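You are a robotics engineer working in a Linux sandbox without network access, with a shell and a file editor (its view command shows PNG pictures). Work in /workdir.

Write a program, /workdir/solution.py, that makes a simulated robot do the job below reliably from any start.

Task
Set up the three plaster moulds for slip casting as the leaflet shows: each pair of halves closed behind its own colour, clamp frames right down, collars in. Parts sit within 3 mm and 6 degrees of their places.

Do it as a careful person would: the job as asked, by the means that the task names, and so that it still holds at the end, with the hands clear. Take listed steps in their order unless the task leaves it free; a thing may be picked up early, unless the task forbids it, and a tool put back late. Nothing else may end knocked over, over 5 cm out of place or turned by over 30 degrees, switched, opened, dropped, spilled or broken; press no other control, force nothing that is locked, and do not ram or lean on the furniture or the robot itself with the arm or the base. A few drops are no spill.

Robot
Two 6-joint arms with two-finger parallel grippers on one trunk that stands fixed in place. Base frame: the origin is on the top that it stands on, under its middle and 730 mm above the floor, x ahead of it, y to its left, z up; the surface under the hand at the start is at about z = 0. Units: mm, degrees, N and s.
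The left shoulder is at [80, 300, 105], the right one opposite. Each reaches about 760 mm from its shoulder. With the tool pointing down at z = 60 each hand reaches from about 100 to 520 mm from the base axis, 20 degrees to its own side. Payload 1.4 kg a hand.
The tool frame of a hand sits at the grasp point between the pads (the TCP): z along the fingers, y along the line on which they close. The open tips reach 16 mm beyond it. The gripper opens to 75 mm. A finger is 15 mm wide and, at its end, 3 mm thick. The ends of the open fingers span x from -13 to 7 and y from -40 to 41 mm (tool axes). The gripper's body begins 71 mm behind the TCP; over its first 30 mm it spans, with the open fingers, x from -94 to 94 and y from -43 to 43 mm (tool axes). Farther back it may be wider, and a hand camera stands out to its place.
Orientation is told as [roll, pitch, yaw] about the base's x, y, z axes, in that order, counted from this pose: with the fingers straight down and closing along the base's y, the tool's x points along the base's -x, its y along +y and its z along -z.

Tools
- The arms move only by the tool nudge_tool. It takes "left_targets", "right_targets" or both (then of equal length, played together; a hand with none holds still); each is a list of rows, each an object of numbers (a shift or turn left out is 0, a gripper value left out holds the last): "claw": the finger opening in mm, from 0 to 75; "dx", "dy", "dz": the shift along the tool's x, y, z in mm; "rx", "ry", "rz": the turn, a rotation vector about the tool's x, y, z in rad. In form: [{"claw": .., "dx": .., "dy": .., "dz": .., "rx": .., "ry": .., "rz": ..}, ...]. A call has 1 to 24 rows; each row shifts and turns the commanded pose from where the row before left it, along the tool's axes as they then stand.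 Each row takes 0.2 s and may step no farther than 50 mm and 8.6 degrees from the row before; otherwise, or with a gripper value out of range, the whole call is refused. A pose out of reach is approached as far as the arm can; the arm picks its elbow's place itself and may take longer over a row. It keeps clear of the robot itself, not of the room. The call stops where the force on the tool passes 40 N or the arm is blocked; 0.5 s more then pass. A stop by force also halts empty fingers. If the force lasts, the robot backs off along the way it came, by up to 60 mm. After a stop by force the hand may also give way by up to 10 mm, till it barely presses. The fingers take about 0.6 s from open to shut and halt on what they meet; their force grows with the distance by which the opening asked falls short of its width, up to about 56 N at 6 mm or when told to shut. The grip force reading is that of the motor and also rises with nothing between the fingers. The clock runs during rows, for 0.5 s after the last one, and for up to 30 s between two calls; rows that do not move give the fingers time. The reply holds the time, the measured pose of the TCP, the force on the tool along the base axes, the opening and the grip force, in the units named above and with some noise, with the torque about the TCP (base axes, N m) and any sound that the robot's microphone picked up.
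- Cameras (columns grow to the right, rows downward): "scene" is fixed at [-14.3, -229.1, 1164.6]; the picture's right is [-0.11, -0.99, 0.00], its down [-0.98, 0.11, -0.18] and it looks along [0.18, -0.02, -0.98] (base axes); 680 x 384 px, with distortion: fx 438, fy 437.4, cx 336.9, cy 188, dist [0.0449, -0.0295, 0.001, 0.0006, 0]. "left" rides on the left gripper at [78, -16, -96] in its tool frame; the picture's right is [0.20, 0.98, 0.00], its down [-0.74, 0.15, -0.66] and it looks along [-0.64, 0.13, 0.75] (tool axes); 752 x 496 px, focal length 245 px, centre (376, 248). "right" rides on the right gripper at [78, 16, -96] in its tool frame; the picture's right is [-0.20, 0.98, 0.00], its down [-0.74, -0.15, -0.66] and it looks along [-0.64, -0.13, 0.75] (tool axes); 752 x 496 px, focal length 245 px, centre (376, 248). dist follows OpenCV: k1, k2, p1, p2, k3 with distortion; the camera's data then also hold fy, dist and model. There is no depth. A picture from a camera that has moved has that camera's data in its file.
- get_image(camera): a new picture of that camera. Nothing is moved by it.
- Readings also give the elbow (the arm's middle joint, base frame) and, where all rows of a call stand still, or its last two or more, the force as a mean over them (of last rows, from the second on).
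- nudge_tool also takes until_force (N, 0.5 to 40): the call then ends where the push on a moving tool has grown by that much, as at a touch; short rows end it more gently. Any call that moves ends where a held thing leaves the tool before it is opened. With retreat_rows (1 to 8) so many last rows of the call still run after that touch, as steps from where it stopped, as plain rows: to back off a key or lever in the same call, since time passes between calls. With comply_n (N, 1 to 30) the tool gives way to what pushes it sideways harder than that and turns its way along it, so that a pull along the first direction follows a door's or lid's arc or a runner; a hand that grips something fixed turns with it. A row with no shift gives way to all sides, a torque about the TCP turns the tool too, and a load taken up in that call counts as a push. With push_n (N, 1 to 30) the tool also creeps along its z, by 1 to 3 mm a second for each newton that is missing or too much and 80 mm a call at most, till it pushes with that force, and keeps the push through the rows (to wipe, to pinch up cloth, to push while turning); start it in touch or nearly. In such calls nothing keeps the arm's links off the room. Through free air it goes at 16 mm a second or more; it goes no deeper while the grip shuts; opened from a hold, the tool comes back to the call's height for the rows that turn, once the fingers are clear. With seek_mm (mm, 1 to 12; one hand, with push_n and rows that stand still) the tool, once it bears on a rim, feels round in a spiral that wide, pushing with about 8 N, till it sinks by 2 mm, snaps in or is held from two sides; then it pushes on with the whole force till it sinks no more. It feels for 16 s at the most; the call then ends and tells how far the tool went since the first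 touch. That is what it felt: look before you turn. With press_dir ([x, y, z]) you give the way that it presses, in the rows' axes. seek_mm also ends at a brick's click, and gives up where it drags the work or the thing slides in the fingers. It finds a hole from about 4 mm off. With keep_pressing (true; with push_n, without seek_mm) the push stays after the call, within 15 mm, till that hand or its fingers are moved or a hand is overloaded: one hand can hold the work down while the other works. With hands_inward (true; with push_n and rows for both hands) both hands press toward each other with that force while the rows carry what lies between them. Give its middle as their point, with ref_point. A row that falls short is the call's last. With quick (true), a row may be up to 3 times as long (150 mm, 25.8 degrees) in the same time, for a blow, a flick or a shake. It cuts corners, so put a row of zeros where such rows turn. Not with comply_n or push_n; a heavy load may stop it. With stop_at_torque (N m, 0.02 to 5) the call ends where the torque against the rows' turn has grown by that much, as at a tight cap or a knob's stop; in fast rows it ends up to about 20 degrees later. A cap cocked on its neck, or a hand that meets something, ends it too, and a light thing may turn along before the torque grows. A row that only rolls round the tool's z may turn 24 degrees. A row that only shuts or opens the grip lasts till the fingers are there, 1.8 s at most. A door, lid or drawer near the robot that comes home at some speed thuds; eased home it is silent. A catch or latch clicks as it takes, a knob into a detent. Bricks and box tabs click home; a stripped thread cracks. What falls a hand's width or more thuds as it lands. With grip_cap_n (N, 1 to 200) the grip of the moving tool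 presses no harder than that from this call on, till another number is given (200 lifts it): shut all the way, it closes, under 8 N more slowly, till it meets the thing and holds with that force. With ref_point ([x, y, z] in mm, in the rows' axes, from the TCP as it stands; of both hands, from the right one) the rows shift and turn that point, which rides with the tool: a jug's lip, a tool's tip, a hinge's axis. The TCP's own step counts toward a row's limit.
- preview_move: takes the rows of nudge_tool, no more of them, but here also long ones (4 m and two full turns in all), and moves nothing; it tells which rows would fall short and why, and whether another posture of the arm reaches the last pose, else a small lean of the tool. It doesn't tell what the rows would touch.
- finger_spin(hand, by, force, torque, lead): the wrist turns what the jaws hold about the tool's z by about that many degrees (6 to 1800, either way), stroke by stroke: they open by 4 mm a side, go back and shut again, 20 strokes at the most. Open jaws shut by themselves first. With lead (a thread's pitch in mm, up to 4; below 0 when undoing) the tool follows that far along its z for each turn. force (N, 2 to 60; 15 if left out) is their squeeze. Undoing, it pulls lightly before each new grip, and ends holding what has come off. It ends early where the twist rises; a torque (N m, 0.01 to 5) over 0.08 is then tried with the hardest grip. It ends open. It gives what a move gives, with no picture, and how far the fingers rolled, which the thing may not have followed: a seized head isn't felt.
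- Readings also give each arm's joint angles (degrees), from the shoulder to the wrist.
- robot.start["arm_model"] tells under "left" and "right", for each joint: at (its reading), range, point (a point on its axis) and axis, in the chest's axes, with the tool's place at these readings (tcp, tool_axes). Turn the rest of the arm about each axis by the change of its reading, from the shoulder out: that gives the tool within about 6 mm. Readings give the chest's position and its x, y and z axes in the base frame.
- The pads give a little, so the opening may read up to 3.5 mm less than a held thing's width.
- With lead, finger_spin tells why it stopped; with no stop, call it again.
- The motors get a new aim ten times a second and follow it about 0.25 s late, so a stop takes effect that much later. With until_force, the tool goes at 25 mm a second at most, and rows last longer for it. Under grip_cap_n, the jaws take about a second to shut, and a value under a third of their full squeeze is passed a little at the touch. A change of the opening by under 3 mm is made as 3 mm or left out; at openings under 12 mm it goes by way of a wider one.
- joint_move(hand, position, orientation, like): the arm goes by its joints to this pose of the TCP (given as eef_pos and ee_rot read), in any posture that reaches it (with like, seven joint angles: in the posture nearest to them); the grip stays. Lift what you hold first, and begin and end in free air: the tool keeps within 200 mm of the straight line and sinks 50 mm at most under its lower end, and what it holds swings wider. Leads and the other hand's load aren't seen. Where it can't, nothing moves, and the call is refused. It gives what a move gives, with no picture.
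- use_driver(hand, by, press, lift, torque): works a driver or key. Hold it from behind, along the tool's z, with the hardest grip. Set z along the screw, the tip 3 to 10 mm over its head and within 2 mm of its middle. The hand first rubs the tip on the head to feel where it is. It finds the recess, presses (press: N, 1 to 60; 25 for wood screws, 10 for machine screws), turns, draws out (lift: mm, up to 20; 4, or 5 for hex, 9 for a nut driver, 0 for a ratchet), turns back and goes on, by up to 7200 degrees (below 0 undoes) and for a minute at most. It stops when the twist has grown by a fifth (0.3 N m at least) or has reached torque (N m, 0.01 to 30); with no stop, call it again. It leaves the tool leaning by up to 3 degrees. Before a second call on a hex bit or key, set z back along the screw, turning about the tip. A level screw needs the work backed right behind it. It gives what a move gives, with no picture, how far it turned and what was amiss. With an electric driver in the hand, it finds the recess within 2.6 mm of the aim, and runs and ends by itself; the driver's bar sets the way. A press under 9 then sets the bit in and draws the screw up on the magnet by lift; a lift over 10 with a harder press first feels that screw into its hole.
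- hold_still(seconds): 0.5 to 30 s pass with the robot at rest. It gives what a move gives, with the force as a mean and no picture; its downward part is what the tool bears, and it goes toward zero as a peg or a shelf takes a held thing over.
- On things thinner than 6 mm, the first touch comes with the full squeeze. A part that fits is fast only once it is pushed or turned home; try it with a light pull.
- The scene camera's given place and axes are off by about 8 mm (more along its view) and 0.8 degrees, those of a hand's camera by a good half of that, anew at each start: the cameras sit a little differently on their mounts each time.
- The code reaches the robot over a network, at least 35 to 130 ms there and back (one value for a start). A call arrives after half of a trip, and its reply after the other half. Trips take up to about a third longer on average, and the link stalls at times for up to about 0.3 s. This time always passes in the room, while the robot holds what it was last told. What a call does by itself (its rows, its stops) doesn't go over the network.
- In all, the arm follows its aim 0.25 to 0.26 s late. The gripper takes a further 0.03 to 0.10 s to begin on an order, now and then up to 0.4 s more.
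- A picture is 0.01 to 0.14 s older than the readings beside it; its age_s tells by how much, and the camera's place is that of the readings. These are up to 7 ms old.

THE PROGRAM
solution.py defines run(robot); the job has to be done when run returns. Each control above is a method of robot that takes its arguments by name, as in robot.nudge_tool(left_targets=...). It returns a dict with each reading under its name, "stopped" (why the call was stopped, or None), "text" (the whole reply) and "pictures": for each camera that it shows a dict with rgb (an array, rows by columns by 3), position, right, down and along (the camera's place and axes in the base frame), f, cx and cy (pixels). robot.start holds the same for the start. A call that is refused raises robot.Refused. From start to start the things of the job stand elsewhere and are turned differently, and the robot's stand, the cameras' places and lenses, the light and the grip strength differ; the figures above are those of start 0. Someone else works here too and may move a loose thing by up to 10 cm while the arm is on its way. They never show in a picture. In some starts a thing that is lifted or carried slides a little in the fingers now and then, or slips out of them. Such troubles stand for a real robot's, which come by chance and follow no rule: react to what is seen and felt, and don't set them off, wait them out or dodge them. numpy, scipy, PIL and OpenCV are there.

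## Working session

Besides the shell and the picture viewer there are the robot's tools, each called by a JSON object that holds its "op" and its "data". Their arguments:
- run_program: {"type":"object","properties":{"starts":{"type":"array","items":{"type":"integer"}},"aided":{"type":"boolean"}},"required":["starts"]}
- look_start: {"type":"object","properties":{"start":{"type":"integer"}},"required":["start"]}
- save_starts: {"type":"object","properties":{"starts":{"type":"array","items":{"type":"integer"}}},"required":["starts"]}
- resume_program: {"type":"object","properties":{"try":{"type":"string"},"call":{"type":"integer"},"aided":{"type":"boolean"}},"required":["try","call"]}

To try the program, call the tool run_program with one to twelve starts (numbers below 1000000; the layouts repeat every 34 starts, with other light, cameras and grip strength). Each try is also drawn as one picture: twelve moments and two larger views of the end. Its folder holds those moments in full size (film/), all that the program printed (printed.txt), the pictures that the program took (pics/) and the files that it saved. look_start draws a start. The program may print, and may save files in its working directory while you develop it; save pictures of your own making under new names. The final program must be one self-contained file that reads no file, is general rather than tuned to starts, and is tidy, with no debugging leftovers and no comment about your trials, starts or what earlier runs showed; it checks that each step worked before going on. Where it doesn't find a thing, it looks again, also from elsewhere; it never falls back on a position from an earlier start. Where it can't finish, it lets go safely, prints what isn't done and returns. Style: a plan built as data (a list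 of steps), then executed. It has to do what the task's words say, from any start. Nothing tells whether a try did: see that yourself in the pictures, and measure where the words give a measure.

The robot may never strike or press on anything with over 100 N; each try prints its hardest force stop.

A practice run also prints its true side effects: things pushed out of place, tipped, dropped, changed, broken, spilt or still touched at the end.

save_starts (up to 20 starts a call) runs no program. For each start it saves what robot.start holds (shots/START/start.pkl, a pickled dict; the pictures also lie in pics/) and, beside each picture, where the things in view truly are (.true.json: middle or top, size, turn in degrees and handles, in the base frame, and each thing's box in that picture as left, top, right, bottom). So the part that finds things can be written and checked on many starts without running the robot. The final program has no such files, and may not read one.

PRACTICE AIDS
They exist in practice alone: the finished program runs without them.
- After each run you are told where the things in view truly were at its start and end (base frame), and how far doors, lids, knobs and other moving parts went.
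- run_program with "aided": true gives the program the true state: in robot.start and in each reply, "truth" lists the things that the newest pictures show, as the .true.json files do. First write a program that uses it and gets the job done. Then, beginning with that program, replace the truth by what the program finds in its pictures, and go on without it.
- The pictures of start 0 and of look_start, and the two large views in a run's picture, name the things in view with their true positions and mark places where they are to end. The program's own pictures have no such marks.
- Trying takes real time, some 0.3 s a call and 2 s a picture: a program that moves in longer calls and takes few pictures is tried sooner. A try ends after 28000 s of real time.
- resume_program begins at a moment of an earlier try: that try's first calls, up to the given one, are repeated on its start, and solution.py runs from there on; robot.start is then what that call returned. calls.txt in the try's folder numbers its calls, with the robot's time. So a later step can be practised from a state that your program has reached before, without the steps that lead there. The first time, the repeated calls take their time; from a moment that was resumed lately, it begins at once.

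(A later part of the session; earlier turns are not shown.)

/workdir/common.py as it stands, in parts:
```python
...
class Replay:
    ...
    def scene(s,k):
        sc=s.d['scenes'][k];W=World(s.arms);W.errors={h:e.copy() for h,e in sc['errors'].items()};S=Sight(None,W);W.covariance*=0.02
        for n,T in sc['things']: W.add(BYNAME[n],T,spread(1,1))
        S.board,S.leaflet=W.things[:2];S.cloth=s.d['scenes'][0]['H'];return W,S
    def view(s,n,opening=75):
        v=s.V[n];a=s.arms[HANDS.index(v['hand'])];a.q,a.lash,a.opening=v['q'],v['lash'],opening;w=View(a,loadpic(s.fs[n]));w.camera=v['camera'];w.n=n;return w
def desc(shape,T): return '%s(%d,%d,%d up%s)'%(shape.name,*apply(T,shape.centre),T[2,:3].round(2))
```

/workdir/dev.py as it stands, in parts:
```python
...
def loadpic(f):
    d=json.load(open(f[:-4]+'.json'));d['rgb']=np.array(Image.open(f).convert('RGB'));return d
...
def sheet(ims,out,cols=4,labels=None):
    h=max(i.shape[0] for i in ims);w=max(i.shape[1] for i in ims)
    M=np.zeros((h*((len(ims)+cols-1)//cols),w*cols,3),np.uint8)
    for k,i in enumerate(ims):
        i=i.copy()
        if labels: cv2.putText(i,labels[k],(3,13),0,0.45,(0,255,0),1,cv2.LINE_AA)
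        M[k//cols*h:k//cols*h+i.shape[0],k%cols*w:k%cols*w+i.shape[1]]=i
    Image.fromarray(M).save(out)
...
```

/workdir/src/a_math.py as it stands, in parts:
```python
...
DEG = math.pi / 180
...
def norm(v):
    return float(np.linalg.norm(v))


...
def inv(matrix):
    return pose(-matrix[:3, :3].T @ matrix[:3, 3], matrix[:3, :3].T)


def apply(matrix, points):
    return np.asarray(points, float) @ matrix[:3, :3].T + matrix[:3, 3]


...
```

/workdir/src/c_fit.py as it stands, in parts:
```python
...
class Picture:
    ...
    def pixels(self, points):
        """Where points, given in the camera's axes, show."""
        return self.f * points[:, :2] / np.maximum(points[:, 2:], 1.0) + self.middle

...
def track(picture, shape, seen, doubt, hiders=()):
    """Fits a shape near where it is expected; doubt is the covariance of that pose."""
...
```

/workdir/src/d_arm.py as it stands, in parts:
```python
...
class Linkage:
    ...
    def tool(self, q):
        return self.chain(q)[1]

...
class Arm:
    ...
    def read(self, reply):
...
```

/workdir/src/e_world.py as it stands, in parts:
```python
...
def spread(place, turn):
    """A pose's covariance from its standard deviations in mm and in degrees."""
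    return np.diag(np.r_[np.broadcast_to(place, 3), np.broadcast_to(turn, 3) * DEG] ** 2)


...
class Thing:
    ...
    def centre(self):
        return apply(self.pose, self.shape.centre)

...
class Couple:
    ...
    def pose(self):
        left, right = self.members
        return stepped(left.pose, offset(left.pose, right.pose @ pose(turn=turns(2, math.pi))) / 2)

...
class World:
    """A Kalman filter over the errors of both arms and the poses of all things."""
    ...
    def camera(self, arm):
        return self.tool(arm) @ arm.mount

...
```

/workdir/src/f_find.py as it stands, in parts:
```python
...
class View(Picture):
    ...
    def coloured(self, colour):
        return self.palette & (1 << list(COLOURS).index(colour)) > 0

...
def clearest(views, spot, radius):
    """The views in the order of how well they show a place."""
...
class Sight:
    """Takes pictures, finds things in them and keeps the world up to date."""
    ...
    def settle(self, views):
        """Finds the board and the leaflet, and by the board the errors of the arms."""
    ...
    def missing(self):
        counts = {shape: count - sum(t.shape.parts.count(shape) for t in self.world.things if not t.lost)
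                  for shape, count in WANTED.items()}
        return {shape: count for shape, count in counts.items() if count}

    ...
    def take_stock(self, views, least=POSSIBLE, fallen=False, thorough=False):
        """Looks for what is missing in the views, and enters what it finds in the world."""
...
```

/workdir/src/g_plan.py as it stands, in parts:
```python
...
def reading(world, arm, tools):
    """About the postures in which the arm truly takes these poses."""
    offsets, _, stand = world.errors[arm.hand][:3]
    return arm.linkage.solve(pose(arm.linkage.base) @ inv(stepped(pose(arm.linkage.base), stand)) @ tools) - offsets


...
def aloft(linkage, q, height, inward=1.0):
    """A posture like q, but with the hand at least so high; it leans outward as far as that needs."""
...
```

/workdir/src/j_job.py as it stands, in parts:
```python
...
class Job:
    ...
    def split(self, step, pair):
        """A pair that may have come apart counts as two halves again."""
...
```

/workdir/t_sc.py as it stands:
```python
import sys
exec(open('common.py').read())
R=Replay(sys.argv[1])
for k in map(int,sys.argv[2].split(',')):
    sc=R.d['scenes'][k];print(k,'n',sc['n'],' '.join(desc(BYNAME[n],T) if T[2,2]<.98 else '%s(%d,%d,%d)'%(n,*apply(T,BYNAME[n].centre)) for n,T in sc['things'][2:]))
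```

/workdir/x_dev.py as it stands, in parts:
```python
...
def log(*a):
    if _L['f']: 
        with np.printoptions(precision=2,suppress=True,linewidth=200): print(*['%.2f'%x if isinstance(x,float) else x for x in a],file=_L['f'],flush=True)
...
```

```bash
cd /workdir && export OMP_NUM_THREADS=1 OPENBLAS_NUM_THREADS=1; cat > t_crop.py <<'EOF'
# t_crop.py RUN x,y,z n1,n2,.. [radius px] [cols]: crops around a spot, with the white mask beside -> v/a.png
import sys
exec(open('common.py').read())
R=Replay(sys.argv[1]);spot=np.array(eval(sys.argv[2]),float);ns=[int(x) for x in sys.argv[3].split(',')];k=int(sys.argv[4]) if len(sys.argv)>4 else 60;cols=int(sys.argv[5]) if len(sys.argv)>5 else 4;col=sys.argv[6] if len(sys.argv)>6 else 'white';ims=[];names=[]
for n in ns:
    v=R.view(n);c=v.pixels(apply(inv(v.camera),[spot]))[0].astype(int);box_=(*(c-k),*(c+k));s=1400//cols
    for im in (v.rgb,np.uint8(v.coloured(col)[...,None]*np.array([255,255,255])*v.free[...,None]+~v.free[...,None]*np.array([0,0,120])))[:1+(col!='-')] if col!='-' else (v.rgb,):
        ims.append(np.ascontiguousarray(np.array(Image.fromarray(im).crop(box_).resize((s,s),Image.BICUBIC))[::-1,::-1]));names.append(str(n))
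sheet(ims,'/workdir/v/a.png',cols,names)
EOF
python t_crop.py 020_start156 398,-478,15 1,13,15,19,21,83 60 6
```

```text
(no output)
```

View /workdir/v/a.png

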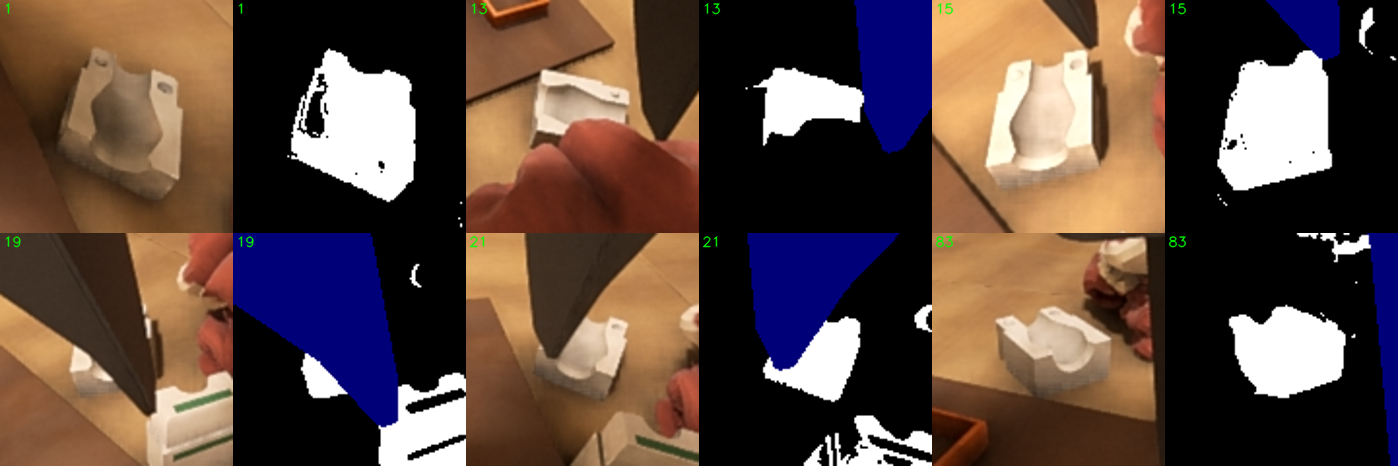

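```bash
cd /workdir && export OMP_NUM_THREADS=1 OPENBLAS_NUM_THREADS=1; cat > t_trace.py <<'EOF'
# t_trace.py RUN: replays the survey and prints each identify call
import sys
exec(open('common.py').read())
R=Replay(sys.argv[1]);W=World(R.arms);views=[R.view(n) for n in range(22)];S=Sight(None,W)
for v in views: v.camera=W.camera(v)
S.settle(views)
_id=identify
def identify(ev,spot,planes,ways,things):
    r=_id(ev,spot,planes,ways,things);print(spot.round(),len(ways),[v.n for v in clearest(ev,spot,35)],[(desc(g.shape,g.pose),round(g.score,2),np.round(g.scores,1).tolist()) for g in r[:1]],flush=True);return r
S.take_stock(views);print([s.name for s in S.missing()])
EOF
python t_trace.py 020_start156 | cut -c1-200
```

```text
[124.   8.  24.] 1 [20, 16, 18, 5, 7, 12, 11] [('bed(238,2,18 up[-0. -0.  1.])', np.float64(1.16), [1.4, 1.3, 1.0, 1.4, 1.3])]
[ 264. -528.   52.] 1 [15, 13, 19, 17, 21] [('red half(233,-509,15 up[-0.  0.  1.])', np.float64(-2.08), [-1.0, -0.7, -1.2, -5.9, -1.7])]
[ 404. -636.   52.] 1 [13, 15, 1, 19, 17, 21] [('red half(427,-619,24 up[-0. -0.  1.])', np.float64(-3.86), [-5.3, -3.4, -2.4, -2.7, -7.4])]
[ 60. 148.  52.] 1 [18, 20, 5, 7] [('red half(64,150,24 up[0.01 0.01 1.  ])', np.float64(0.87), [1.6, 1.3, 0.1, 0.8])]
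[ 320. -276.   52.] 1 [11, 19, 7, 21, 3, 1, 14, 9, 13] [('red half(314,-273,36 up[-0.03  0.02  1.  ])', np.float64(1.01), [1.2, 1.1, 1.7, 1.2, 0.5])]
[308. 352.  76.] 1 [0, 4, 2, 16, 20] [('blue half(311,349,44 up[0. 0. 1.])', np.float64(1.27), [1.7, 1.0, 1.6, 0.9, 1.8])]
[352. 256.  64.] 1 [0, 12, 14, 16, 20, 2] [('green half(345,256,39 up[-0.01  0.    1.  ])', np.float64(1.41), [1.8, 1.8, 1.9, 1.2, 1.1])]
[ 264. -456.   64.] 1 [15, 21, 17, 19, 13] [('green half(271,-450,35 up[0.   0.19 0.98])', np.float64(1.64), [2.0, 1.7, 1.6, 1.0, 2.6])]
[260. 204.  24.] 10 [2, 16, 12, 18, 9, 20] [('foot(261,203,18 up[ 0.   -0.01  1.  ])', np.float64(1.02), [1.2, 1.1, 1.3, 0.8, 1.3])]
[536. 196.  24.] 10 [14, 12, 0] [('foot(547,225,13 up[-0.06 -0.01  1.  ])', np.float64(0.27), [0.2, 0.4, 0.3])]
[ 136. -236.   24.] 10 [11, 3, 7] [('foot(133,-239,12 up[ 0.02 -0.16  0.99])', np.float64(0.82), [1.2, 0.9])]
[ 380. -468.   24.] 10 [15, 1, 13, 21] [('red half(387,-472,24 up[ 0.96 -0.06  0.28])', np.float64(0.06), [0.5, 0.6, -1.2, 0.3])]
[164. 316.  24.] 10 [10] [('foot(160,310,15 up[ 0.08 -0.17  0.98])', np.float64(0.62), [0.9])]
[ 420. -312.   17.] 1 [11, 1, 9, 21, 19, 7, 13, 3] [('frame(414,-340,19 up[-0.03 -0.01  1.  ])', np.float64(0.96), [1.2, 0.8, 1.3, 1.4, 0.6])]
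[ 444. -264.   17.] 1 [11, 1, 9, 21, 19, 7, 13] [('frame(431,-264,3 up[ 0.03 -0.03  1.  ])', np.float64(0.61), [0.5, 0.6, 0.9, 0.6, 1.1])]
[ 240. -364.   17.] 1 [19, 21, 7] [('frame(225,-351,6 up[-0.02  0.01  1.  ])', np.float64(0.67), [1.0, 0.7])]
[444. 172.  22.] 2 [0, 12, 14, 2] [('collar(437,173,16 up[-0.08  0.04  1.  ])', np.float64(0.76), [1.0, 0.7, 0.9, 0.8])]
[440. 376.  22.] 2 [0, 8, 4, 2, 14, 10, 16, 12] [('collar(430,373,22 up[-0.   -0.01  1.  ])', np.float64(1.0), [0.5, 1.7, 1.1, 0.6, 1.6])]
[448. 248.  22.] 2 [0, 12, 14, 16, 4] [('collar(441,250,17 up[-0.01  0.04  1.  ])', np.float64(0.7), [0.5, 0.3, 1.1, 0.7, 1.1])]
['blue half']
```

```bash
cd /workdir && export OMP_NUM_THREADS=1 OPENBLAS_NUM_THREADS=1; grep -n "DO frame of the blue" runs/020_start154/log.txt; awk '/DO frame of the blue/{f=1} f' runs/020_start154/log.txt | grep -v "  drive" | head -30 | cut -c1-200;  python t_sc.py 020_start154 0,-1
```

```text
1040:== DO frame of the blue mould left True 2.00 [444. -38.  17.] 20 58
== DO frame of the blue mould left True 2.00 [444. -38.  17.] 20 58
travel left [array([401., 164., 145.]), array([452., -50., 145.]), array([452., -50.,  90.])]
look 222 frame:24 board:14 frame:14
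confirm 0.24 -0.78
== TROUBLE the frame is not where it was
== LOST frame [444. -38.  17.]
preview left hand would fall short: row 8 (row 8: joint 4 at its end (1 is at the shoulder); short by 7.0 mm and 0.0 degrees; another posture of the arm reaches the last pose)
travel left [array([469., -69., 120.]), array([415.,  95., 160.]), array([415.,  95., 160.])]
== TROUBLE the left arm was stopped: out of reach
== LOST frame [444. -38.  17.]
== TROUBLE a frame is nowhere to be seen
== LOST frame [444. -38.  17.]
== TROUBLE a frame is nowhere to be seen
== LOST frame [444. -38.  17.]
== TROUBLE a frame is nowhere to be seen
== LOST frame [444. -38.  17.]
== TROUBLE a frame is nowhere to be seen
== LOST frame [444. -38.  17.]
== TROUBLE a frame is nowhere to be seen
== LOST frame [444. -38.  17.]
== TROUBLE a frame is nowhere to be seen
== LOST frame [444. -38.  17.]
== TROUBLE a frame is nowhere to be seen
== LOST frame [444. -38.  17.]
== TROUBLE a frame is nowhere to be seen
== LOST frame [444. -38.  17.]
== TROUBLE a frame is nowhere to be seen
== LOST frame [444. -38.  17.]
== TROUBLE a frame is nowhere to be seen
== END cpu 295.33
0 n 22 green half(335,460,38) blue half(300,562,44) red half(213,428,32) red half(151,-151,29) blue half(117,24,35) bed(281,172,17) collar(427,595,21) green half(292,-252,29) foot(237,-1,20) foot(209,561,20) collar(440,402,22) frame(442,-39,16) foot(142,338,15) frame(242,-128,16) frame(451,-118,16) collar(433,533,21)
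-1 n 223 bed(283,171,17) collar(427,595,22) foot(388,169,32) foot(284,169,31) collar(441,402,22) foot(178,168,31) frame(388,169,70) frame(453,-116,17) collar(438,531,22) red pair(388,170,62) blue pair(282,168,73) green pair(178,168,67)
```

```bash
cd /workdir && export OMP_NUM_THREADS=1 OPENBLAS_NUM_THREADS=1; sed -n 1040,1056p runs/020_start154/log.txt | cut -c1-420; python vw.py 020_start154 222 full 1; python - <<'EOF'
exec(open('common.py').read())
R=Replay('020_start154')
for d in R.d['drives'][-4:]: print(d['hand'],(d['q']/DEG).round(1),(d['aim']/DEG).round(1))
print({h:(e[0]/DEG).round(1) for h,e in R.d['scenes'][-1]['errors'].items()})
EOF
cat src/d_arm.py
```

```text
== DO frame of the blue mould left True 2.00 [444. -38.  17.] 20 58
travel left [array([401., 164., 145.]), array([452., -50., 145.]), array([452., -50.,  90.])]
  drive l 30 t829.4 F [-2  2 -1] w73.3 behind [ 0.1  3.3 -3.5 10.   0.6  0.4] h [-1  1 -1  1  1  1] 
look 222 frame:24 board:14 frame:14
confirm 0.24 -0.78
== TROUBLE the frame is not where it was
  drive l 12 t830.5 F [-6  4 -6] w73.3 behind [ -0.3 -21.1   9.2  -8.8   0.7   0.4] h [0 0 0 0 0 0] left hand out of reach, approached as far as the arm can: row 1 (row 1: joint 4 at its end (1 is at the shoulder); short by 10.0 mm and 1.0 degrees)
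== LOST frame [444. -38.  17.]
preview left hand would fall short: row 8 (row 8: joint 4 at its end (1 is at the shoulder); short by 7.0 mm and 0.0 degrees; another posture of the arm reaches the last pose)
travel left [array([469., -69., 120.]), array([415.,  95., 160.]), array([415.,  95., 160.])]
  drive l 17 t832.4 F [0 0 0] w73.3 behind [ 10.7 -44.6  65.2 -25.7 -16.9 -47.7] h [0 0 0 0 0 0] left hand out of reach, approached as far as the arm can: row 3 (row 3: the arm can't take that pose from this posture; short by 24.0 mm and 3.0 degrees)
== TROUBLE the left arm was stopped: out of reach
  drive l 11 t835.2 F [-2  1 -3] w73.3 behind [ -0.4 -14.7  30.4 -16.2  -1.1  -0.7] h [-1 -1  1 -1 -1 -1] 
== LOST frame [444. -38.  17.]
== TROUBLE a frame is nowhere to be seen
== LOST frame [444. -38.  17.]
== TROUBLE a frame is nowhere to be seen
left [-40.4  60.9  19.5  74.5  16.3  47.1] [-40.5  62.5  19.5  75.2  16.9  47.6]
left [-40.5  63.4  19.5  76.3  16.3  47.2] [-40.5  63.4  19.5  76.3  16.3  47.2]
left [-40.4  60.9  12.7  85.2  16.2  47.1] [-40.4  60.9  12.7  85.2  16.2  47.1]
left [-40.4  56.8   0.2  83.4  16.4  47. ] [-40.8  42.1  30.6  67.3  15.3  46.3]
{'left': array([0.3, 1.2, 0.4, 4.1, 0.7, 0.6]), 'right': array([ 0.5,  0. ,  0.2,  2.7, -0.5,  0.5])}


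# ---------------------------------------------------------------- the arms

JOINTS = [0, 1, 3, 4, 5, 6]
ZERO = np.array([0, 0, 0, 0, 90, 0]) * DEG
LEAST_REVERSAL = np.array([0.1, 0.15, 0.15, 0.1, 0.12, 0.3]) * DEG
SHYNESS = np.array([0, 0, 0, 0.08, 0.12, 0.08]) * DEG     # a wrist joint that turns back had better fall short


def turns(axis, angles):
    """Rotation matrices about one of the base axes, for an array of angles."""
    c, s = np.cos(angles), np.sin(angles)
    i, j = (axis + 1) % 3, (axis + 2) % 3
    matrices = np.zeros(np.shape(angles) + (3, 3))
    matrices[..., axis, axis] = 1
    matrices[..., i, i], matrices[..., j, j], matrices[..., j, i], matrices[..., i, j] = c, c, s, -s
    return matrices


class Linkage:
    """An arm's geometry. Its joints: swing, shoulder, elbow, wrist pitch, wrist tilt and roll."""

    def __init__(self, model, chest):
        points, axes = np.array(model["point"])[JOINTS] + chest, np.array(model["axis"])[JOINTS]
        tool = np.array(model["tool_axes"]).T
        mirror = np.sign(axes[0, 2])
        self.signs = np.array([mirror, 1, 1, 1, mirror, mirror])
        q = self.joints(model["at"])
        self.limits = np.sort((np.array(model["range"])[JOINTS].T * DEG - ZERO) * self.signs, axis=0)
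        self.base = points[0] * (1, 1, 0)
        flat = (points - self.base) @ turns(2, q[0])
        self.shoulder = flat[1] * (1, 0, 1)
        pitches = turns(1, np.cumsum(q[1:4]))
        self.links = [(flat[i + 2] - flat[i + 1]) @ pitches[i] * keep
                      for i, keep in enumerate([(0, 0, 1), (1, 0, 1), (0, 0, 1)])]
        wrist = self.base + turns(2, q[0]) @ (self.shoulder + sum(p @ link for p, link in zip(pitches, self.links)))
        self.tip = (np.array(model["tcp"]) + chest - wrist) @ tool * (1, 0, 1)

    def joints(self, reading):
        return (np.array(reading)[JOINTS] * DEG - ZERO) * self.signs

    def chain(self, q):
        """The shoulder, elbow and two wrist points, and the tool's pose; q may hold many postures."""
        swing = turns(2, q[..., 0])
        points = [self.base + swing @ self.shoulder]
        for i, link in enumerate(self.links):
            frame = swing @ turns(1, q[..., 1:i + 2].sum(-1))
            points.append(points[-1] + frame @ link)
        tool = np.zeros(q.shape[:-1] + (4, 4))
        tool[..., :3, :3] = frame @ turns(0, q[..., 4]) @ turns(2, q[..., 5])
        tool[..., :3, 3], tool[..., 3, 3] = points[-1] + tool[..., :3, :3] @ self.tip, 1
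        return np.stack(points, -2), tool

    def tool(self, q):
        return self.chain(q)[1]

    def jacobian(self, q):
        """The tool's step for a turn of each joint."""
        points, tool = self.chain(q)
        swing = turns(2, q[0])
        axes = np.array([Z, swing[:, 1], swing[:, 1], swing[:, 1], swing @ turns(1, q[1:4].sum())[:, 0], tool[:3, 2]])
        return np.vstack([np.cross(axes, tool[:3, 3] - np.vstack([self.base, points, points[-1]])).T, axes.T])

    def solve(self, tool):
        """The posture for a pose of the tool (or many); not a number where it is too far."""
        turn = tool[..., :3, :3]
        wrist = tool[..., :3, 3] - turn @ self.tip - self.base
        swing = np.arctan2(wrist[..., 1], wrist[..., 0])
        rest = turns(2, -swing) @ turn
        pitch = np.arctan2(rest[..., 0, 2], rest[..., 2, 2]) % (2 * math.pi)
        upper, fore, last = (norm(link) for link in self.links)
        out = np.hypot(wrist[..., 0], wrist[..., 1]) - last * np.sin(pitch) - self.shoulder[0]
        up = wrist[..., 2] - last * np.cos(pitch) - self.shoulder[2]
        with np.errstate(invalid="ignore"):
            bend = np.arccos((out ** 2 + up ** 2 - upper ** 2 - fore ** 2) / (2 * upper * fore))
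        shoulder = np.arctan2(out, up) - np.arctan2(fore * np.sin(bend), upper + fore * np.cos(bend))
        elbow = bend - math.atan2(self.links[1][0], self.links[1][2])
        return np.stack([swing, shoulder, elbow, pitch - shoulder - elbow, np.arcsin(-rest[..., 1, 2].clip(-1, 1)),
                         np.arctan2(rest[..., 1, 0], rest[..., 1, 1])], -1)

    def room(self, q):
        """How far a posture stays from the ends of the joints; below zero where it can't be taken."""
        return np.nan_to_num(np.minimum(q - self.limits[0], self.limits[1] - q).min(-1), nan=-1.0)


def as_rows(tools):
    return [dict(zip(("dx", "dy", "dz", "rx", "ry", "rz"), map(float, offset(np.eye(4), inv(a) @ b))))
            for a, b in zip(tools, tools[1:])]


class Arm:
    """Drives one arm by postures, and makes up for the friction that leaves each joint short of its aim."""

    def __init__(self, robot, hand):
        self.robot, self.hand = robot, hand
        self.linkage = Linkage(robot.start["arm_model"][hand], np.array(robot.start["chest position"]))
        self.q = self.linkage.joints(robot.start[f"{hand}_joint angles"])
        self.lash, self.heading, self.play = np.zeros(6), np.zeros(6), np.full(6, 0.1 * DEG)
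        self.read(robot.start)
        self.aim, self.shunned, self.risks = self.q.copy(), [], []
        self.friction = np.array([0.27, 0.97, 0.84, 0.56, 0.62, 0.52]) * DEG
        self.doubt = np.diag(np.repeat([0.6, 0.08], 6) * DEG) ** 2
        picture = Picture(robot.start["pictures"][hand])
        self.mount = find_mount(picture, hand, self.opening, inv(self.linkage.tool(self.q)) @ picture.camera)
        self.gains = find_gains(picture)

    def read(self, reply):
        self.opening, self.force, place, rpy, angles = (reply[f"{self.hand}_{name}"] for name in (
            "grip_width", "contact_force", "eef_pos", "ee_rot", "joint angles"))
        tool = pose(place, Rotation.from_euler("xyz", rpy, degrees=True).as_matrix() @ TOOL_DOWN)
        q = self.linkage.joints(angles)
        weights = np.array([1, 1, 1, 1 / DEG, 1 / DEG, 1 / DEG]) ** 2
        slopes = self.linkage.jacobian(q)
        q += np.linalg.solve(slopes.T * weights @ slopes + np.eye(6) / DEG ** 2,
                             slopes.T * weights @ offset(self.linkage.tool(q), tool))
        self.reach(q)

    def reach(self, q):
        """Notes a new posture, and on which side of its play it leaves each joint."""
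        self.lash, self.q = np.clip(self.lash + (q - self.q) / self.play, -1, 1), q

    @property
    def link(self):
        """The posture of the links, which trail their motors by the play."""
        return self.q - self.play * self.lash

    def burden(self, q):
        """By how much each joint's friction is scaled in a posture: the shoulder's grows with the reach."""
        reach = norm((self.linkage.chain(q)[0][-1] - self.linkage.base)[:2])
        return np.array([1, max(0.35, reach / 330), 1, 1, 1, 1])

    def rows(self, path, stride):
        """The rows that lead the links through the postures; the slack is taken up before the first leg.

        Without any postures, the rows ease off, so that the arm presses on nothing.
        """
        aims, q = [self.aim], self.link
        if not path:
            aims, self.heading = list(np.linspace(self.aim, self.within(self.q), 3)), np.zeros(6)
        for goal in path:
            turning = (goal - q) * self.heading < 0
            moves = np.abs(goal - q) > np.where(turning, LEAST_REVERSAL, 0.03 * DEG)
            self.heading = np.where(moves, np.sign(goal - q), self.heading)
            lead = self.friction * self.burden(goal) + self.play - SHYNESS * turning
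            lead = np.where(moves, lead * self.heading, aims[-1] - q)
            goal = np.where(moves, goal, q)
            if len(aims) == 1 and 0.4 * DEG < np.abs(q + lead - aims[-1]).max() < 4 * DEG:
                aims.append(self.within(q + 0.15 * (aims[-1] - q) + 0.85 * lead))
            start, end = aims[-1], self.within(goal + lead)
            count = 1
            while True:
                leg = np.linspace(start, end, count + 1)
                tools = self.linkage.tool(leg)
                steps = np.array([offset(a, b) for a, b in zip(tools, tools[1:])])
                excess = max(np.linalg.norm(steps[:, :3], axis=1).max() / stride,
                             np.linalg.norm(steps[:, 3:], axis=1).max() / (8.3 * DEG))
                if excess <= 1:
                    break
                count = max(count + 1, math.ceil(count * excess))
            aims.extend(leg[1:])
            q = goal
        self.aim = aims[-1].copy()
        return as_rows(self.linkage.tool(np.array(aims)))

    def preview(self, path, claw=None):
        """What the robot says of a path of postures, without moving."""
        knots, count = [self.aim, *path], 24 // len(path)
        legs = [np.linspace(a, b, count, endpoint=False) for a, b in zip(knots, knots[1:])]
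        rows = as_rows(self.linkage.tool(np.vstack([*legs, path[-1]])))
        if claw is not None:
            rows[0]["claw"] = float(claw)
        text = self.robot.preview_move(**{f"{self.hand}_targets": rows})["text"]
        if "short" in text: log("preview", text[:300])  #DEV
        return text

    def within(self, q):
        return np.clip(q, self.linkage.limits[0] + 1.5 * DEG, self.linkage.limits[1] - 1.5 * DEG)

    def learn(self, before, settled, free):
        """After a move in free air, mends the idea of the aim and of the friction by how far each joint trails."""
        travel, linkage, burden = np.abs(self.q - before), self.linkage, self.burden(self.q)
        carry = np.eye(12)
        carry[:6, :6] = np.linalg.solve(linkage.jacobian(self.q), lever(
            linkage.tool(self.q)[:3, 3] - linkage.tool(before)[:3, 3]) @ linkage.jacobian(before))
        self.doubt = carry @ self.doubt @ carry.T + np.diag(np.repeat([1, 0.02], 6)) * DEG ** 2 * (
            0.001 + 0.015 * travel.sum())
        for joint, heading in enumerate(self.heading if free else ()):
            behind, band = self.aim[joint] - self.q[joint], self.friction[joint] * burden[joint]
            if travel[joint] < 0.25 * DEG or self.lash[joint] * heading <= 0:
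                heading = np.sign(behind)
                if abs(behind) < band:
                    continue
            slope, surprise = np.kron([1, heading * burden[joint]], np.eye(6)[joint]), behind - heading * band
            noise = (0.1 * DEG + min(0.1 * DEG if settled else 0.3 * DEG, 0.02 * travel[joint])) ** 2
            self.doubt[joint, joint] += max(0, surprise ** 2 / 4 - noise - slope @ self.doubt @ slope)
            gain = self.doubt @ slope / (slope @ self.doubt @ slope + noise)
            self.aim -= gain[:6] * surprise
            self.friction += gain[6:] * surprise
            self.doubt -= np.outer(gain, slope @ self.doubt)


def drive(paths, stride=45, claw=None, rest=0, free=True, **options):
    """Plays paths of postures, one for each arm given, at once; tells why the move was stopped, if it was."""
    before = {arm: arm.q for arm in paths}
    rows = {arm: arm.rows(path, stride) for arm, path in paths.items()}
    count = max(1, max(map(len, rows.values())) + rest)
    for own in rows.values():
        own.extend({} for _ in range(count - len(own)))
        if claw is not None:
            own[0]["claw"] = float(claw)
    robot = next(iter(paths)).robot
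    for first in range(0, count, 24):
        targets = {f"{arm.hand}_targets": own[first:first + 24] for arm, own in rows.items()}
        try:
            reply = robot.nudge_tool(**targets, **options)
        except robot.Refused as refusal:
            reply = {**robot.hold_still(seconds=0.5), "stopped": f"refused ({refusal})"}
        stopped = reply["stopped"] or ("out of reach" if "out of reach" in reply["text"] else None)
        if stopped:
            break
    for arm, path in paths.items():
        for passed in path[:-1]:
            arm.reach(passed)
        arm.read(reply)
        arm.behind = arm.aim - arm.q  #DEV
        if stopped:
            arm.aim, arm.heading = arm.q.copy(), np.zeros(6)
            arm.doubt[:6, :6] += np.eye(6) * (0.7 * DEG) ** 2
        arm.learn(before[arm], rest > 2, free and rest > 1 and not stopped and norm(arm.force) < 8)
    log_drive(paths, count, reply)  #DEV
    return stopped
```

View /workdir/v/a.png

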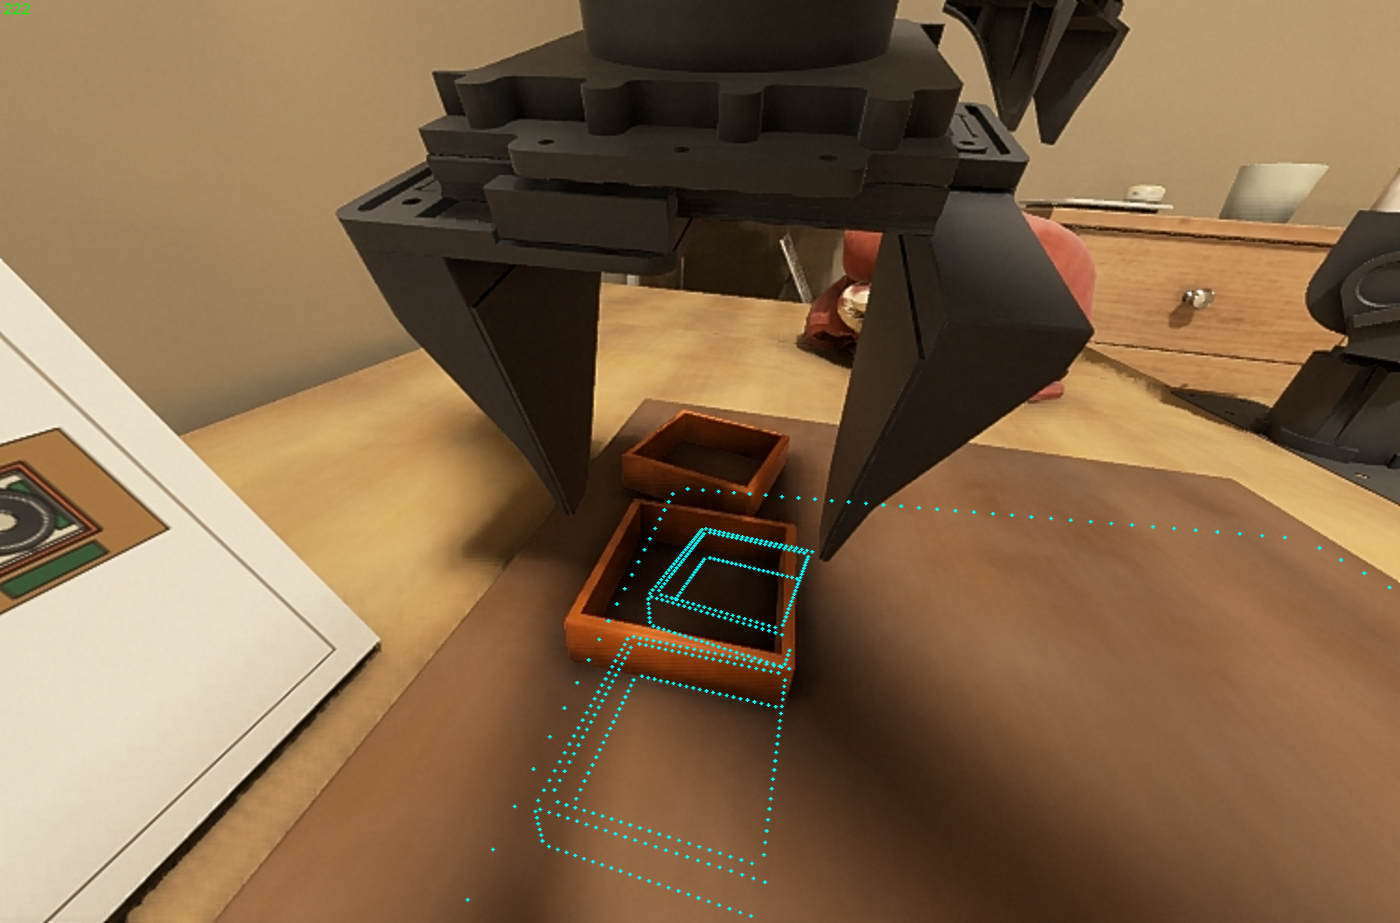

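```bash
cd /workdir && export OMP_NUM_THREADS=1 OPENBLAS_NUM_THREADS=1; tail -12 runs/020_start154/calls.txt | cut -c1-300; python - <<'EOF'
exec(open('common.py').read())
R=Replay('020_start154')
for d in R.d['drives'][-5:-2]: print(d['clock'],d['text'][:1500],'\n')
v=R.V[222];p=loadpic(R.fs[222]);print({k:x for k,x in p.items() if k!='rgb'})
a=R.arms[0];T=a.linkage.tool(v['q'])@v['mount'];print(T.round(2))
print((a.linkage.limits/DEG).round())
EOF
```

```text
590 816.6 s nudge_tool
591 818.0 s nudge_tool
592 820.0 s nudge_tool
593 820.1 s get_image
594 822.2 s preview_move
595 827.6 s nudge_tool
596 829.4 s nudge_tool
597 829.4 s get_image
598 830.5 s nudge_tool
599 831.2 s preview_move
600 832.4 s nudge_tool
601 835.2 s nudge_tool
820.0 clock: 820.0
left_eef_pos: [401.4, 164.1, 119.1]
left_ee_rot: [-3.6, 8.7, 89.8]
left_contact_force: [0.1, -0.7, -1.4]
left_mean force: [-0.13, -0.21, -1.04]
left_wrist_torque: [0.0, -0.02, 0.06]
left_grip_width: 73.3
left_finger_force: 0.0
left_joint angles: [11.5, 12.9, 0.0, 93.6, 68.1, 82.2, 101.9]
left_elbow: [136.9, 284.1, 362.1]
right_eef_pos: [245.6, -487.4, 206.0]
right_ee_rot: [0.2, -13.6, -45.0]
right_contact_force: [0.2, -0.1, 0.4]
right_mean force: [0.24, -0.25, 0.14]
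right_wrist_torque: [-0.01, 0.0, -0.01]
right_grip_width: 74.9
right_finger_force: 0.0
right_joint angles: [-45.4, -1.9, 0.0, 86.9, 81.3, 89.7, -0.3]
right_elbow: [68.0, -308.0, 369.1]
left joints allow a turn about the tool's z of: [230.0, -10.0]
chest position: [0.1, -0.1, 105.1]
chest axes: [[1.0, 0.0, 0.0], [0.0, 1.0, 0.0], [0.0, 0.0, 1.0]] 

829.4 clock: 829.4
left_eef_pos: [474.4, -74.0, 100.9]
left_ee_rot: [9.0, -28.4, -93.5]
left_contact_force: [-2.5, 1.9, -1.1]
left_mean force: [-2.71, 1.99, -1.48]
left_wrist_torque: [-0.25, -0.34, 0.01]
left_grip_width: 73.3
left_finger_force: 0.2
left_joint angles: [40.5, 60.9, 0.0, 19.5, 74.5, 73.7, -47.1]
left_elbow: [251.1, 137.1, 233.1]
right_eef_pos: [245.6, -487.4, 206.0]
right_ee_rot: [0.2, -13.6, -45.0]
right_contact_force: [1.4, -0.6, -0.1]
right_mean force: [0.02, 0.01, -0.02]
right_wrist_torque: [-0.02, -0.02, 0.01]
right_grip_width: 74.9
right_finger_force: 0.1
right_joint angles: [-45.4, -1.9, 0.0, 86.9, 81.3, 89.7, -0.3]
right_elbow: [68.0, -308.0, 369.1]
left joints allow a turn about the tool's z of: [70.0, 0.0]
chest position: [0.1, -0.1, 105.1]
chest axes: [[1.0, 0.0, 0.0], [0.0, 1.0, 0.0], [0.0, 0.0, 1.0]] 

830.5 clock: 830.5
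left_eef_pos: [468.3, -69.2, 75.6]
left_ee_rot: [5.3, -25.7, -91.9]
left_contact_force: [-5.6, 4.5, -5.8]
left_wrist_torque: [-0.28, -0.32, 0.02]
left_grip_width: 73.3
left_finger_force: 0.0
left_joint angles: [40.5, 63.4, 0.0, 19.5, 76.2, 73.7, -47.2]
left_elbow: [255.2, 133.9, 222.9]
left hand out of reach, approached as far as the arm can: row 1 (row 1: joint 4 at its end (1 is at the shoulder); short by 10.0 mm and 1.0 degrees)
right_eef_pos: [245.6, -487.4, 206.0]
right_ee_rot: [0.2, -13.6, -45.0]
right_contact_force: [-0.2, -0.7, -0.2]
right_wrist_torque: [0.03, -0.02, 0.0]
right_grip_width: 74.9
right_finger_force: 0.0
right_joint angles: [-45.4, -1.9, 0.0, 86.9, 81.3, 89.7, -0.3]
right_elbow: [68.0, -308.0, 369.1]
left joints allow a turn about the tool's z of: [0.0, 0.0]
chest position: [0.1, -0.1, 105.1]
chest axes: [[1.0, 0.0, 0.0], [0.0, 1.0, 0.0], [0.0, 0.0, 1.0]] 

{'position': [451.4, 40.2, 141.9], 'right': [0.9804, 0.1926, 0.0411], 'down': [0.0255, -0.3311, 0.9432], 'along': [0.1954, -0.9237, -0.3296], 'f': 244.6, 'cx': 376.0, 'cy': 248.0, 'age_s': 0.124}
[[  0.98   0.03   0.2  448.5 ]
 [  0.19  -0.34  -0.92  39.69]
 [  0.04   0.94  -0.34 150.15]
 [  0.     0.     0.     1.  ]]
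[[-173.  -88.    2.  -88.  -88. -118.]
 [ 148.  118.  175.   88.   88.  118.]]
```

```bash
cd /workdir && export OMP_NUM_THREADS=1 OPENBLAS_NUM_THREADS=1; cat src/e_world.py | sed -n 1,165p; python - <<'EOF'
exec(open('common.py').read())
R=Replay('020_start154');W,S=R.scene(-12-1 if 0 else [i for i,s in enumerate(R.d['scenes']) if s['n']==222][0]);v=R.view(222,73.3);a=R.arms[0]
t=min(W.things[2:],key=lambda t:norm(t.centre[:2]-(444,-38)));print(t.centre)
best=[]
q0=v.q.copy()
for dp in range(-20,21,3):
  for d2 in (-4,-2,0,2,4):
    v.q=q0+np.array([0,d2,0,dp,0,0])*DEG;C=W.camera(v);seen=inv(C)@t.pose
    f=track(v,t.shape,seen,spread(6,3),[]);best.append((f.support,dp,d2,f.seen))
best.sort(key=lambda b:-b[0])
for b in best[:4]:
    C=t.pose@inv(b[3]);T=C@inv(v.mount);print(round(b[0],2),b[1:3],(reading(W,a,T[None])[0]/DEG).round(1),(q0/DEG).round(1))
EOF
```

```text
# ---------------------------------------------------------------- where the hands and the things truly are

def spread(place, turn):
    """A pose's covariance from its standard deviations in mm and in degrees."""
    return np.diag(np.r_[np.broadcast_to(place, 3), np.broadcast_to(turn, 3) * DEG] ** 2)


def in_axes(frame):
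    """Maps a step in the outer axes to the same step in the frame's axes."""
    return np.kron(np.eye(2), frame[:3, :3].T)


# An arm's errors: joint offsets, joint play, its stand, its hand, and a rest that changes with the posture.
ERROR_MEANS = np.array([np.array([0, 0.5, 0, 0, 0, 0]) * DEG, np.array([0.1, 0.05, 0, 0.1, 0.12, 0.15]) * DEG,
                        [0, 0, 0, 0, -0.8 * DEG, 0], [-1.5, 0, 0, 0, 0, 0], np.zeros(6)])
ERROR_SIGMAS = np.array([np.array([0.8, 0.8, 2.2, 3, 1.5, 1.5]) * DEG, np.array([5, 5, 3, 15, 10, 25]) * DEG / 100,
                         [10, 3, 6, 0.4 * DEG, 0.9 * DEG, 0.3 * DEG], [1.5, 1.5, 3, *[0.3 * DEG] * 3],
                         [1.2, 1.2, 1.2, *[0.4 * DEG] * 3]])


@dataclass(eq=False)
class Thing:
    shape: Shape
    pose: np.ndarray
    slot: np.ndarray          # its rows in the world's covariance
    base: object = None       # the thing that it rides on
    absent: bool = False      # it is not at that pose any more
    lost: bool = False        # and it has to be looked for
    misses: int = 0           # how often in a row it did not show where it should

    @property
    def centre(self):
        return apply(self.pose, self.shape.centre)

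    @property
    def members(self):
        return [self]

    def lose(self):
        self.absent = self.lost = True

    def rides_on(self, other):
        return self.base is not None and (self.base is other or self.base.rides_on(other))


@dataclass(eq=False)
class Couple:
    """Two halves that stand face to face, and are to be taken as a pair."""
    shape: Shape
    members: list

    @property
    def pose(self):
        left, right = self.members
        return stepped(left.pose, offset(left.pose, right.pose @ pose(turn=turns(2, math.pi))) / 2)

    centre = Thing.centre


class World:
    """A Kalman filter over the errors of both arms and the poses of all things."""

    def __init__(self, arms):
        self.arms, self.things = arms, []
        self.errors = {arm.hand: ERROR_MEANS.copy() for arm in arms}
        self.slots = {arm.hand: i * 30 + np.arange(30) for i, arm in enumerate(arms)}
        self.last_postures = {arm.hand: arm.q for arm in arms}
        self.covariance = np.diag(np.tile(ERROR_SIGMAS.ravel() ** 2, len(arms)))

    def add(self, shape, place, doubt, base=None):
        size = len(self.covariance)
        self.covariance = np.pad(self.covariance, (0, 6))
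        self.things.append(Thing(shape, place, size + np.arange(6)))
        self.put(self.things[-1], place, doubt, base)
        return self.things[-1]

    def put(self, thing, place, doubt, base=None):
        """Gives a thing a new pose, whose doubt is its own or comes on top of that of the thing that it rides on."""
        thing.pose, thing.base, thing.absent, thing.lost, thing.misses = place, base, False, False, 0
        self.covariance[thing.slot], self.covariance[:, thing.slot] = 0, 0
        if base:
            arm = lever(place[:3, 3] - base.pose[:3, 3])
            self.covariance[thing.slot] = arm @ self.covariance[base.slot]
            self.covariance[:, thing.slot] = self.covariance[:, base.slot] @ arm.T
        self.covariance[np.ix_(thing.slot, thing.slot)] += doubt

    def loosen(self, thing, doubt):
        """Allows that a thing has been moved, with all that rides on it."""
        things = [thing, *(other for other in self.things if other.rides_on(thing))]
        rows = np.concatenate([other.slot for other in things])
        spreading = np.vstack([lever(other.pose[:3, 3] - thing.pose[:3, 3]) for other in things])
        self.covariance[np.ix_(rows, rows)] += spreading @ doubt @ spreading.T

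    def tool(self, arm, q=None):
        """The tool's true pose now, or in another posture with the play in its middle."""
        offsets, play, stand, hand, rest = self.errors[arm.hand]
        plain = arm.linkage.tool((arm.q - play * arm.lash if q is None else q) + offsets)
        return stepped(plain, lever(plain[:3, 3] - arm.linkage.base) @ stand + in_axes(plain).T @ hand + rest)

    def camera(self, arm):
        return self.tool(arm) @ arm.mount

    def posture(self, arm, goal, frame=np.eye(4), slack=None):
        """The posture that truly brings a frame that rides on the tool to the goal.

        Given some slack, the big joints, which move by jerks, stay at rest where the others will do.
        """
        offsets = self.errors[arm.hand][0]
        fresh = arm.linkage.solve(goal @ inv(frame)) - offsets
        tries = [] if slack is None else [(arm.link, [3, 4, 5]), (arm.link, [1, 3, 4, 5])]
        weights = np.ones(6) if slack is None else 1 / slack
        for q, joints in [*tries, (fresh if np.isfinite(fresh).all() else arm.link, list(range(6)))]:
            q = q.copy()
            for _ in range(5):
                tool = self.tool(arm, q)
                error = weights * offset(tool @ frame, goal)
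                slopes = weights[:, None] * (lever(tool[:3, :3] @ frame[:3, 3]) @ arm.linkage.jacobian(q + offsets))
                q[joints] += np.linalg.lstsq(slopes[:, joints], error, rcond=None)[0].clip(-0.3, 0.3)
            if np.abs(error).max() < 0.75 and arm.linkage.room(q) > 2 * DEG:
                break
        return q

    def advance(self, arm):
        """Lets the part of the arm's error that can't be foreseen fade as the arm moves."""
        travel = np.abs(arm.q - self.last_postures[arm.hand])
        self.last_postures[arm.hand] = arm.q
        kept, rows = math.exp(-travel.sum() / (40 * DEG) - 0.004), self.slots[arm.hand][24:]
        self.errors[arm.hand][4] *= kept
        self.covariance[rows] *= kept
        self.covariance[:, rows] *= kept
        loose = arm.linkage.jacobian(arm.q) * np.minimum(travel + 0.03 * DEG, 0.6 * ERROR_MEANS[1])
        self.covariance[np.ix_(rows, rows)] += (1 - kept ** 2) * np.diag(ERROR_SIGMAS[4] ** 2) + loose @ loose.T

    def sight(self, arm, thing):
        """The thing's expected pose in the camera, its slopes against the filter's state, and its covariance."""
        tool, joints = self.tool(arm), arm.linkage.jacobian(arm.q)
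        own = np.hstack([joints, -joints * arm.lash, lever(tool[:3, 3] - arm.linkage.base), in_axes(tool).T, np.eye(6)])
        camera = tool @ arm.mount
        slopes = np.zeros((6, len(self.covariance)))
        slopes[:, thing.slot] = in_axes(camera)
        slopes[:, self.slots[arm.hand]] = -in_axes(camera) @ lever(thing.pose[:3, 3] - tool[:3, 3]) @ own
        seen = inv(camera) @ thing.pose
        blur = spread(0.1 + norm(seen[:3, 3]) ** 2 / 150000, 0.15 if thing.shape.radius > 100 else 0.5)
        return seen, slopes, slopes @ self.covariance @ slopes.T + blur

    def observe(self, arm, thing, fit):
        """Takes in a fit; one that the filter would not have believed counts less."""
        seen, slopes, doubt = self.sight(arm, thing)
        pull = fit.pull - fit.info @ offset(fit.seen, seen)
        force = np.linalg.solve(np.eye(6) + fit.info @ doubt, pull)
        doubt = doubt * max(1.0, force @ doubt @ force / 25)
        gain = self.covariance @ slopes.T @ np.linalg.inv(np.eye(6) + fit.info @ doubt)
        change = gain @ pull
        self.covariance -= gain @ fit.info @ slopes @ self.covariance
        self.covariance = (self.covariance + self.covariance.T) / 2
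        for other in self.arms:
            self.errors[other.hand] += change[self.slots[other.hand]].reshape(5, 6)
            other.play = self.errors[other.hand][1].clip(0.03 * DEG, DEG)
        for other in self.things:
            other.pose = stepped(other.pose, change[other.slot])
[443.82 -38.45  17.31]
0.85 (1, 4) [-40.3  55.3  38.   68.5  16.2  46.8] [-40.4  60.9  19.5  74.5  16.3  47.1]
0.85 (1, 2) [-40.3  55.3  38.1  68.5  16.2  46.8] [-40.4  60.9  19.5  74.5  16.3  47.1]
0.85 (4, 4) [-40.3  55.3  37.9  68.6  16.2  46.8] [-40.4  60.9  19.5  74.5  16.3  47.1]
0.85 (13, 4) [-40.3  55.6  37.5  68.9  16.3  46.9] [-40.4  60.9  19.5  74.5  16.3  47.1]
```

```bash
cd /workdir && export OMP_NUM_THREADS=1 OPENBLAS_NUM_THREADS=1; python - <<'EOF'
exec(open('common.py').read())
np.set_printoptions(precision=1,suppress=True,linewidth=200)
R=Replay('020_start154');a=R.arms[0];L=a.linkage
for q in ([-40.3,55.3,38,68.5,16.2,46.8],[-40.4,60.9,19.5,74.5,16.3,47.1],[-40.3,64.2,16,84.5,16.9,47.5],[-40.5,63.4,19.5,76.3,16.3,47.2]):
    print(L.tool(np.array(q)*DEG)[:3,3],sum(q[1:4]))
g=np.array([-40.3,63,17,84,16.3,47])*DEG;print(aloft(L,g,145)/DEG)
for n in (220,221,222):
    v=R.V[n];p=loadpic(R.fs[n]);T=L.tool(v['q'])@v['mount'];print(n,T[:3,3]-p['position'],T[:3,:3].T@(T[:3,3]-p['position']),p['age_s'])
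# all runs: large 'behind'
import re
for f in sorted(glob.glob('runs/0[12][08]*/log.pkl')):
    d=pickle.load(open(f,'rb'));x=[(round(e['clock']),(e['q']/DEG).round().astype(int).tolist(),(e['behind']/DEG).round(1).tolist()) for e in d['drives'] if np.abs(e['behind']).max()>4.5*DEG and e['heading'].any()]
    low=[e['q'][2]/DEG for e in d['drives']]
    print(f[5:18],'min elbow %.0f'%min(low),sum(l<30 for l in low),x[:3])
EOF
```

```text
[456.  -56.3  61.2] 161.8
[474.9 -73.8 101. ] 154.9
[448.8 -52.4  79. ] 164.7
[468.2 -69.2  75.6] 159.2
[-40.3  45.2  38.8  70.   16.3  47. ]
220 [-0.3  5.1  5.8] [-0.9  7.4 -2.3] 0.126
221 [-0.3  5.3  5.6] [-1.   7.3 -2. ] 0.115
222 [-2.9 -0.5  8.2] [-2.6  7.9 -2.9] 0.124Traceback (most recent call last):
  File "<stdin>", line 12, in <module>
KeyError: 'drives'
```

```bash
cd /workdir && export OMP_NUM_THREADS=1 OPENBLAS_NUM_THREADS=1; python - <<'EOF'
exec(open('common.py').read())
np.set_printoptions(precision=1,suppress=True,linewidth=200)
for f in sorted(glob.glob('runs/0[12][08]*/log.pkl')):
    d=pickle.load(open(f,'rb'))
    if 'drives' not in d: continue
    x=[(round(e['clock']),(e['q']/DEG).round().astype(int).tolist(),(e['behind']/DEG).round(1).tolist()) for e in d['drives'] if np.abs(e['behind']).max()>4.5*DEG and e['heading'].any()]
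    low=[e['q'][2]/DEG for e in d['drives']]
    print(f[5:18],'min elbow %.0f'%min(low),sum(l<30 for l in low),sum(l<40 for l in low),len(x),x[:2])
    print('     ',[(v['n'],round(v['q'][2]/DEG),round(v['fits'][0][2],2)) for v in d['views'] if v['q'][2]<30*DEG and v['fits']][:10])
EOF
```

```text
018_start34/l min elbow 48 0 0 0 []
      []
018_start35/l min elbow 42 0 0 0 []
      []
018_start36/l min elbow 47 0 0 0 []
      []
018_start38/l min elbow 24 1 3 2 [(620, [-45, -2, 94, 76, -1, 0], [0.1, -0.0, -7.1, 5.2, 0.4, -0.1]), (769, [82, 51, 35, 78, 9, 34], [-0.2, 1.6, -4.7, 3.2, 0.8, 0.4])]
      [(154, 24, 0.88)]
018_start39/l min elbow 43 0 0 0 []
      []
018_start47/l min elbow 67 0 0 0 []
      []
018_start48/l min elbow 45 0 0 4 [(571, [-88, 11, 102, 66, -2, 72], [0.1, 3.3, 2.9, -5.0, 1.2, -0.4]), (572, [-88, 11, 102, 66, -2, 71], [0.3, 4.7, 2.8, -3.5, 1.7, -1.1])]
      []
018_start52/l min elbow 76 0 0 0 []
      []
018_start57/l min elbow 38 0 1 0 []
      []
018_start62/l min elbow 26 3 5 1 [(550, [-64, 54, 30, 77, 7, 6], [0.3, 3.3, -5.0, 2.2, 0.6, 0.6])]
      [(150, 27, 0.85), (151, 28, 0.85), (152, 26, 0.85)]
020_start136/ min elbow 56 0 0 0 []
      []
020_start137/ min elbow 40 0 0 0 []
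      []
020_start140/ min elbow 27 1 1 0 []
      [(218, 27, 0.81)]
020_start141/ min elbow 36 0 1 0 []
      []
020_start149/ min elbow 34 0 1 0 []
      []
020_start150/ min elbow 25 1 1 0 []
      [(123, 25, 0.84)]
020_start154/ min elbow 0 4 4 2 [(829, [-40, 61, 20, 75, 16, 47], [0.1, 3.3, -3.5, 10.0, 0.6, 0.4]), (835, [-40, 57, 0, 83, 16, 47], [-0.4, -14.7, 30.4, -16.2, -1.1, -0.7])]
      [(222, 20, 0.24)]
020_start156/ min elbow 57 0 0 0 []
      []
020_start158/ min elbow 35 0 1 0 []
      []
020_start162/ min elbow 58 0 0 0 []
      []
020_start163/ min elbow 38 0 1 0 []
      []
020_start164/ min elbow 29 2 5 0 []
      [(183, 30, 0.85), (184, 29, 0.84)]
```

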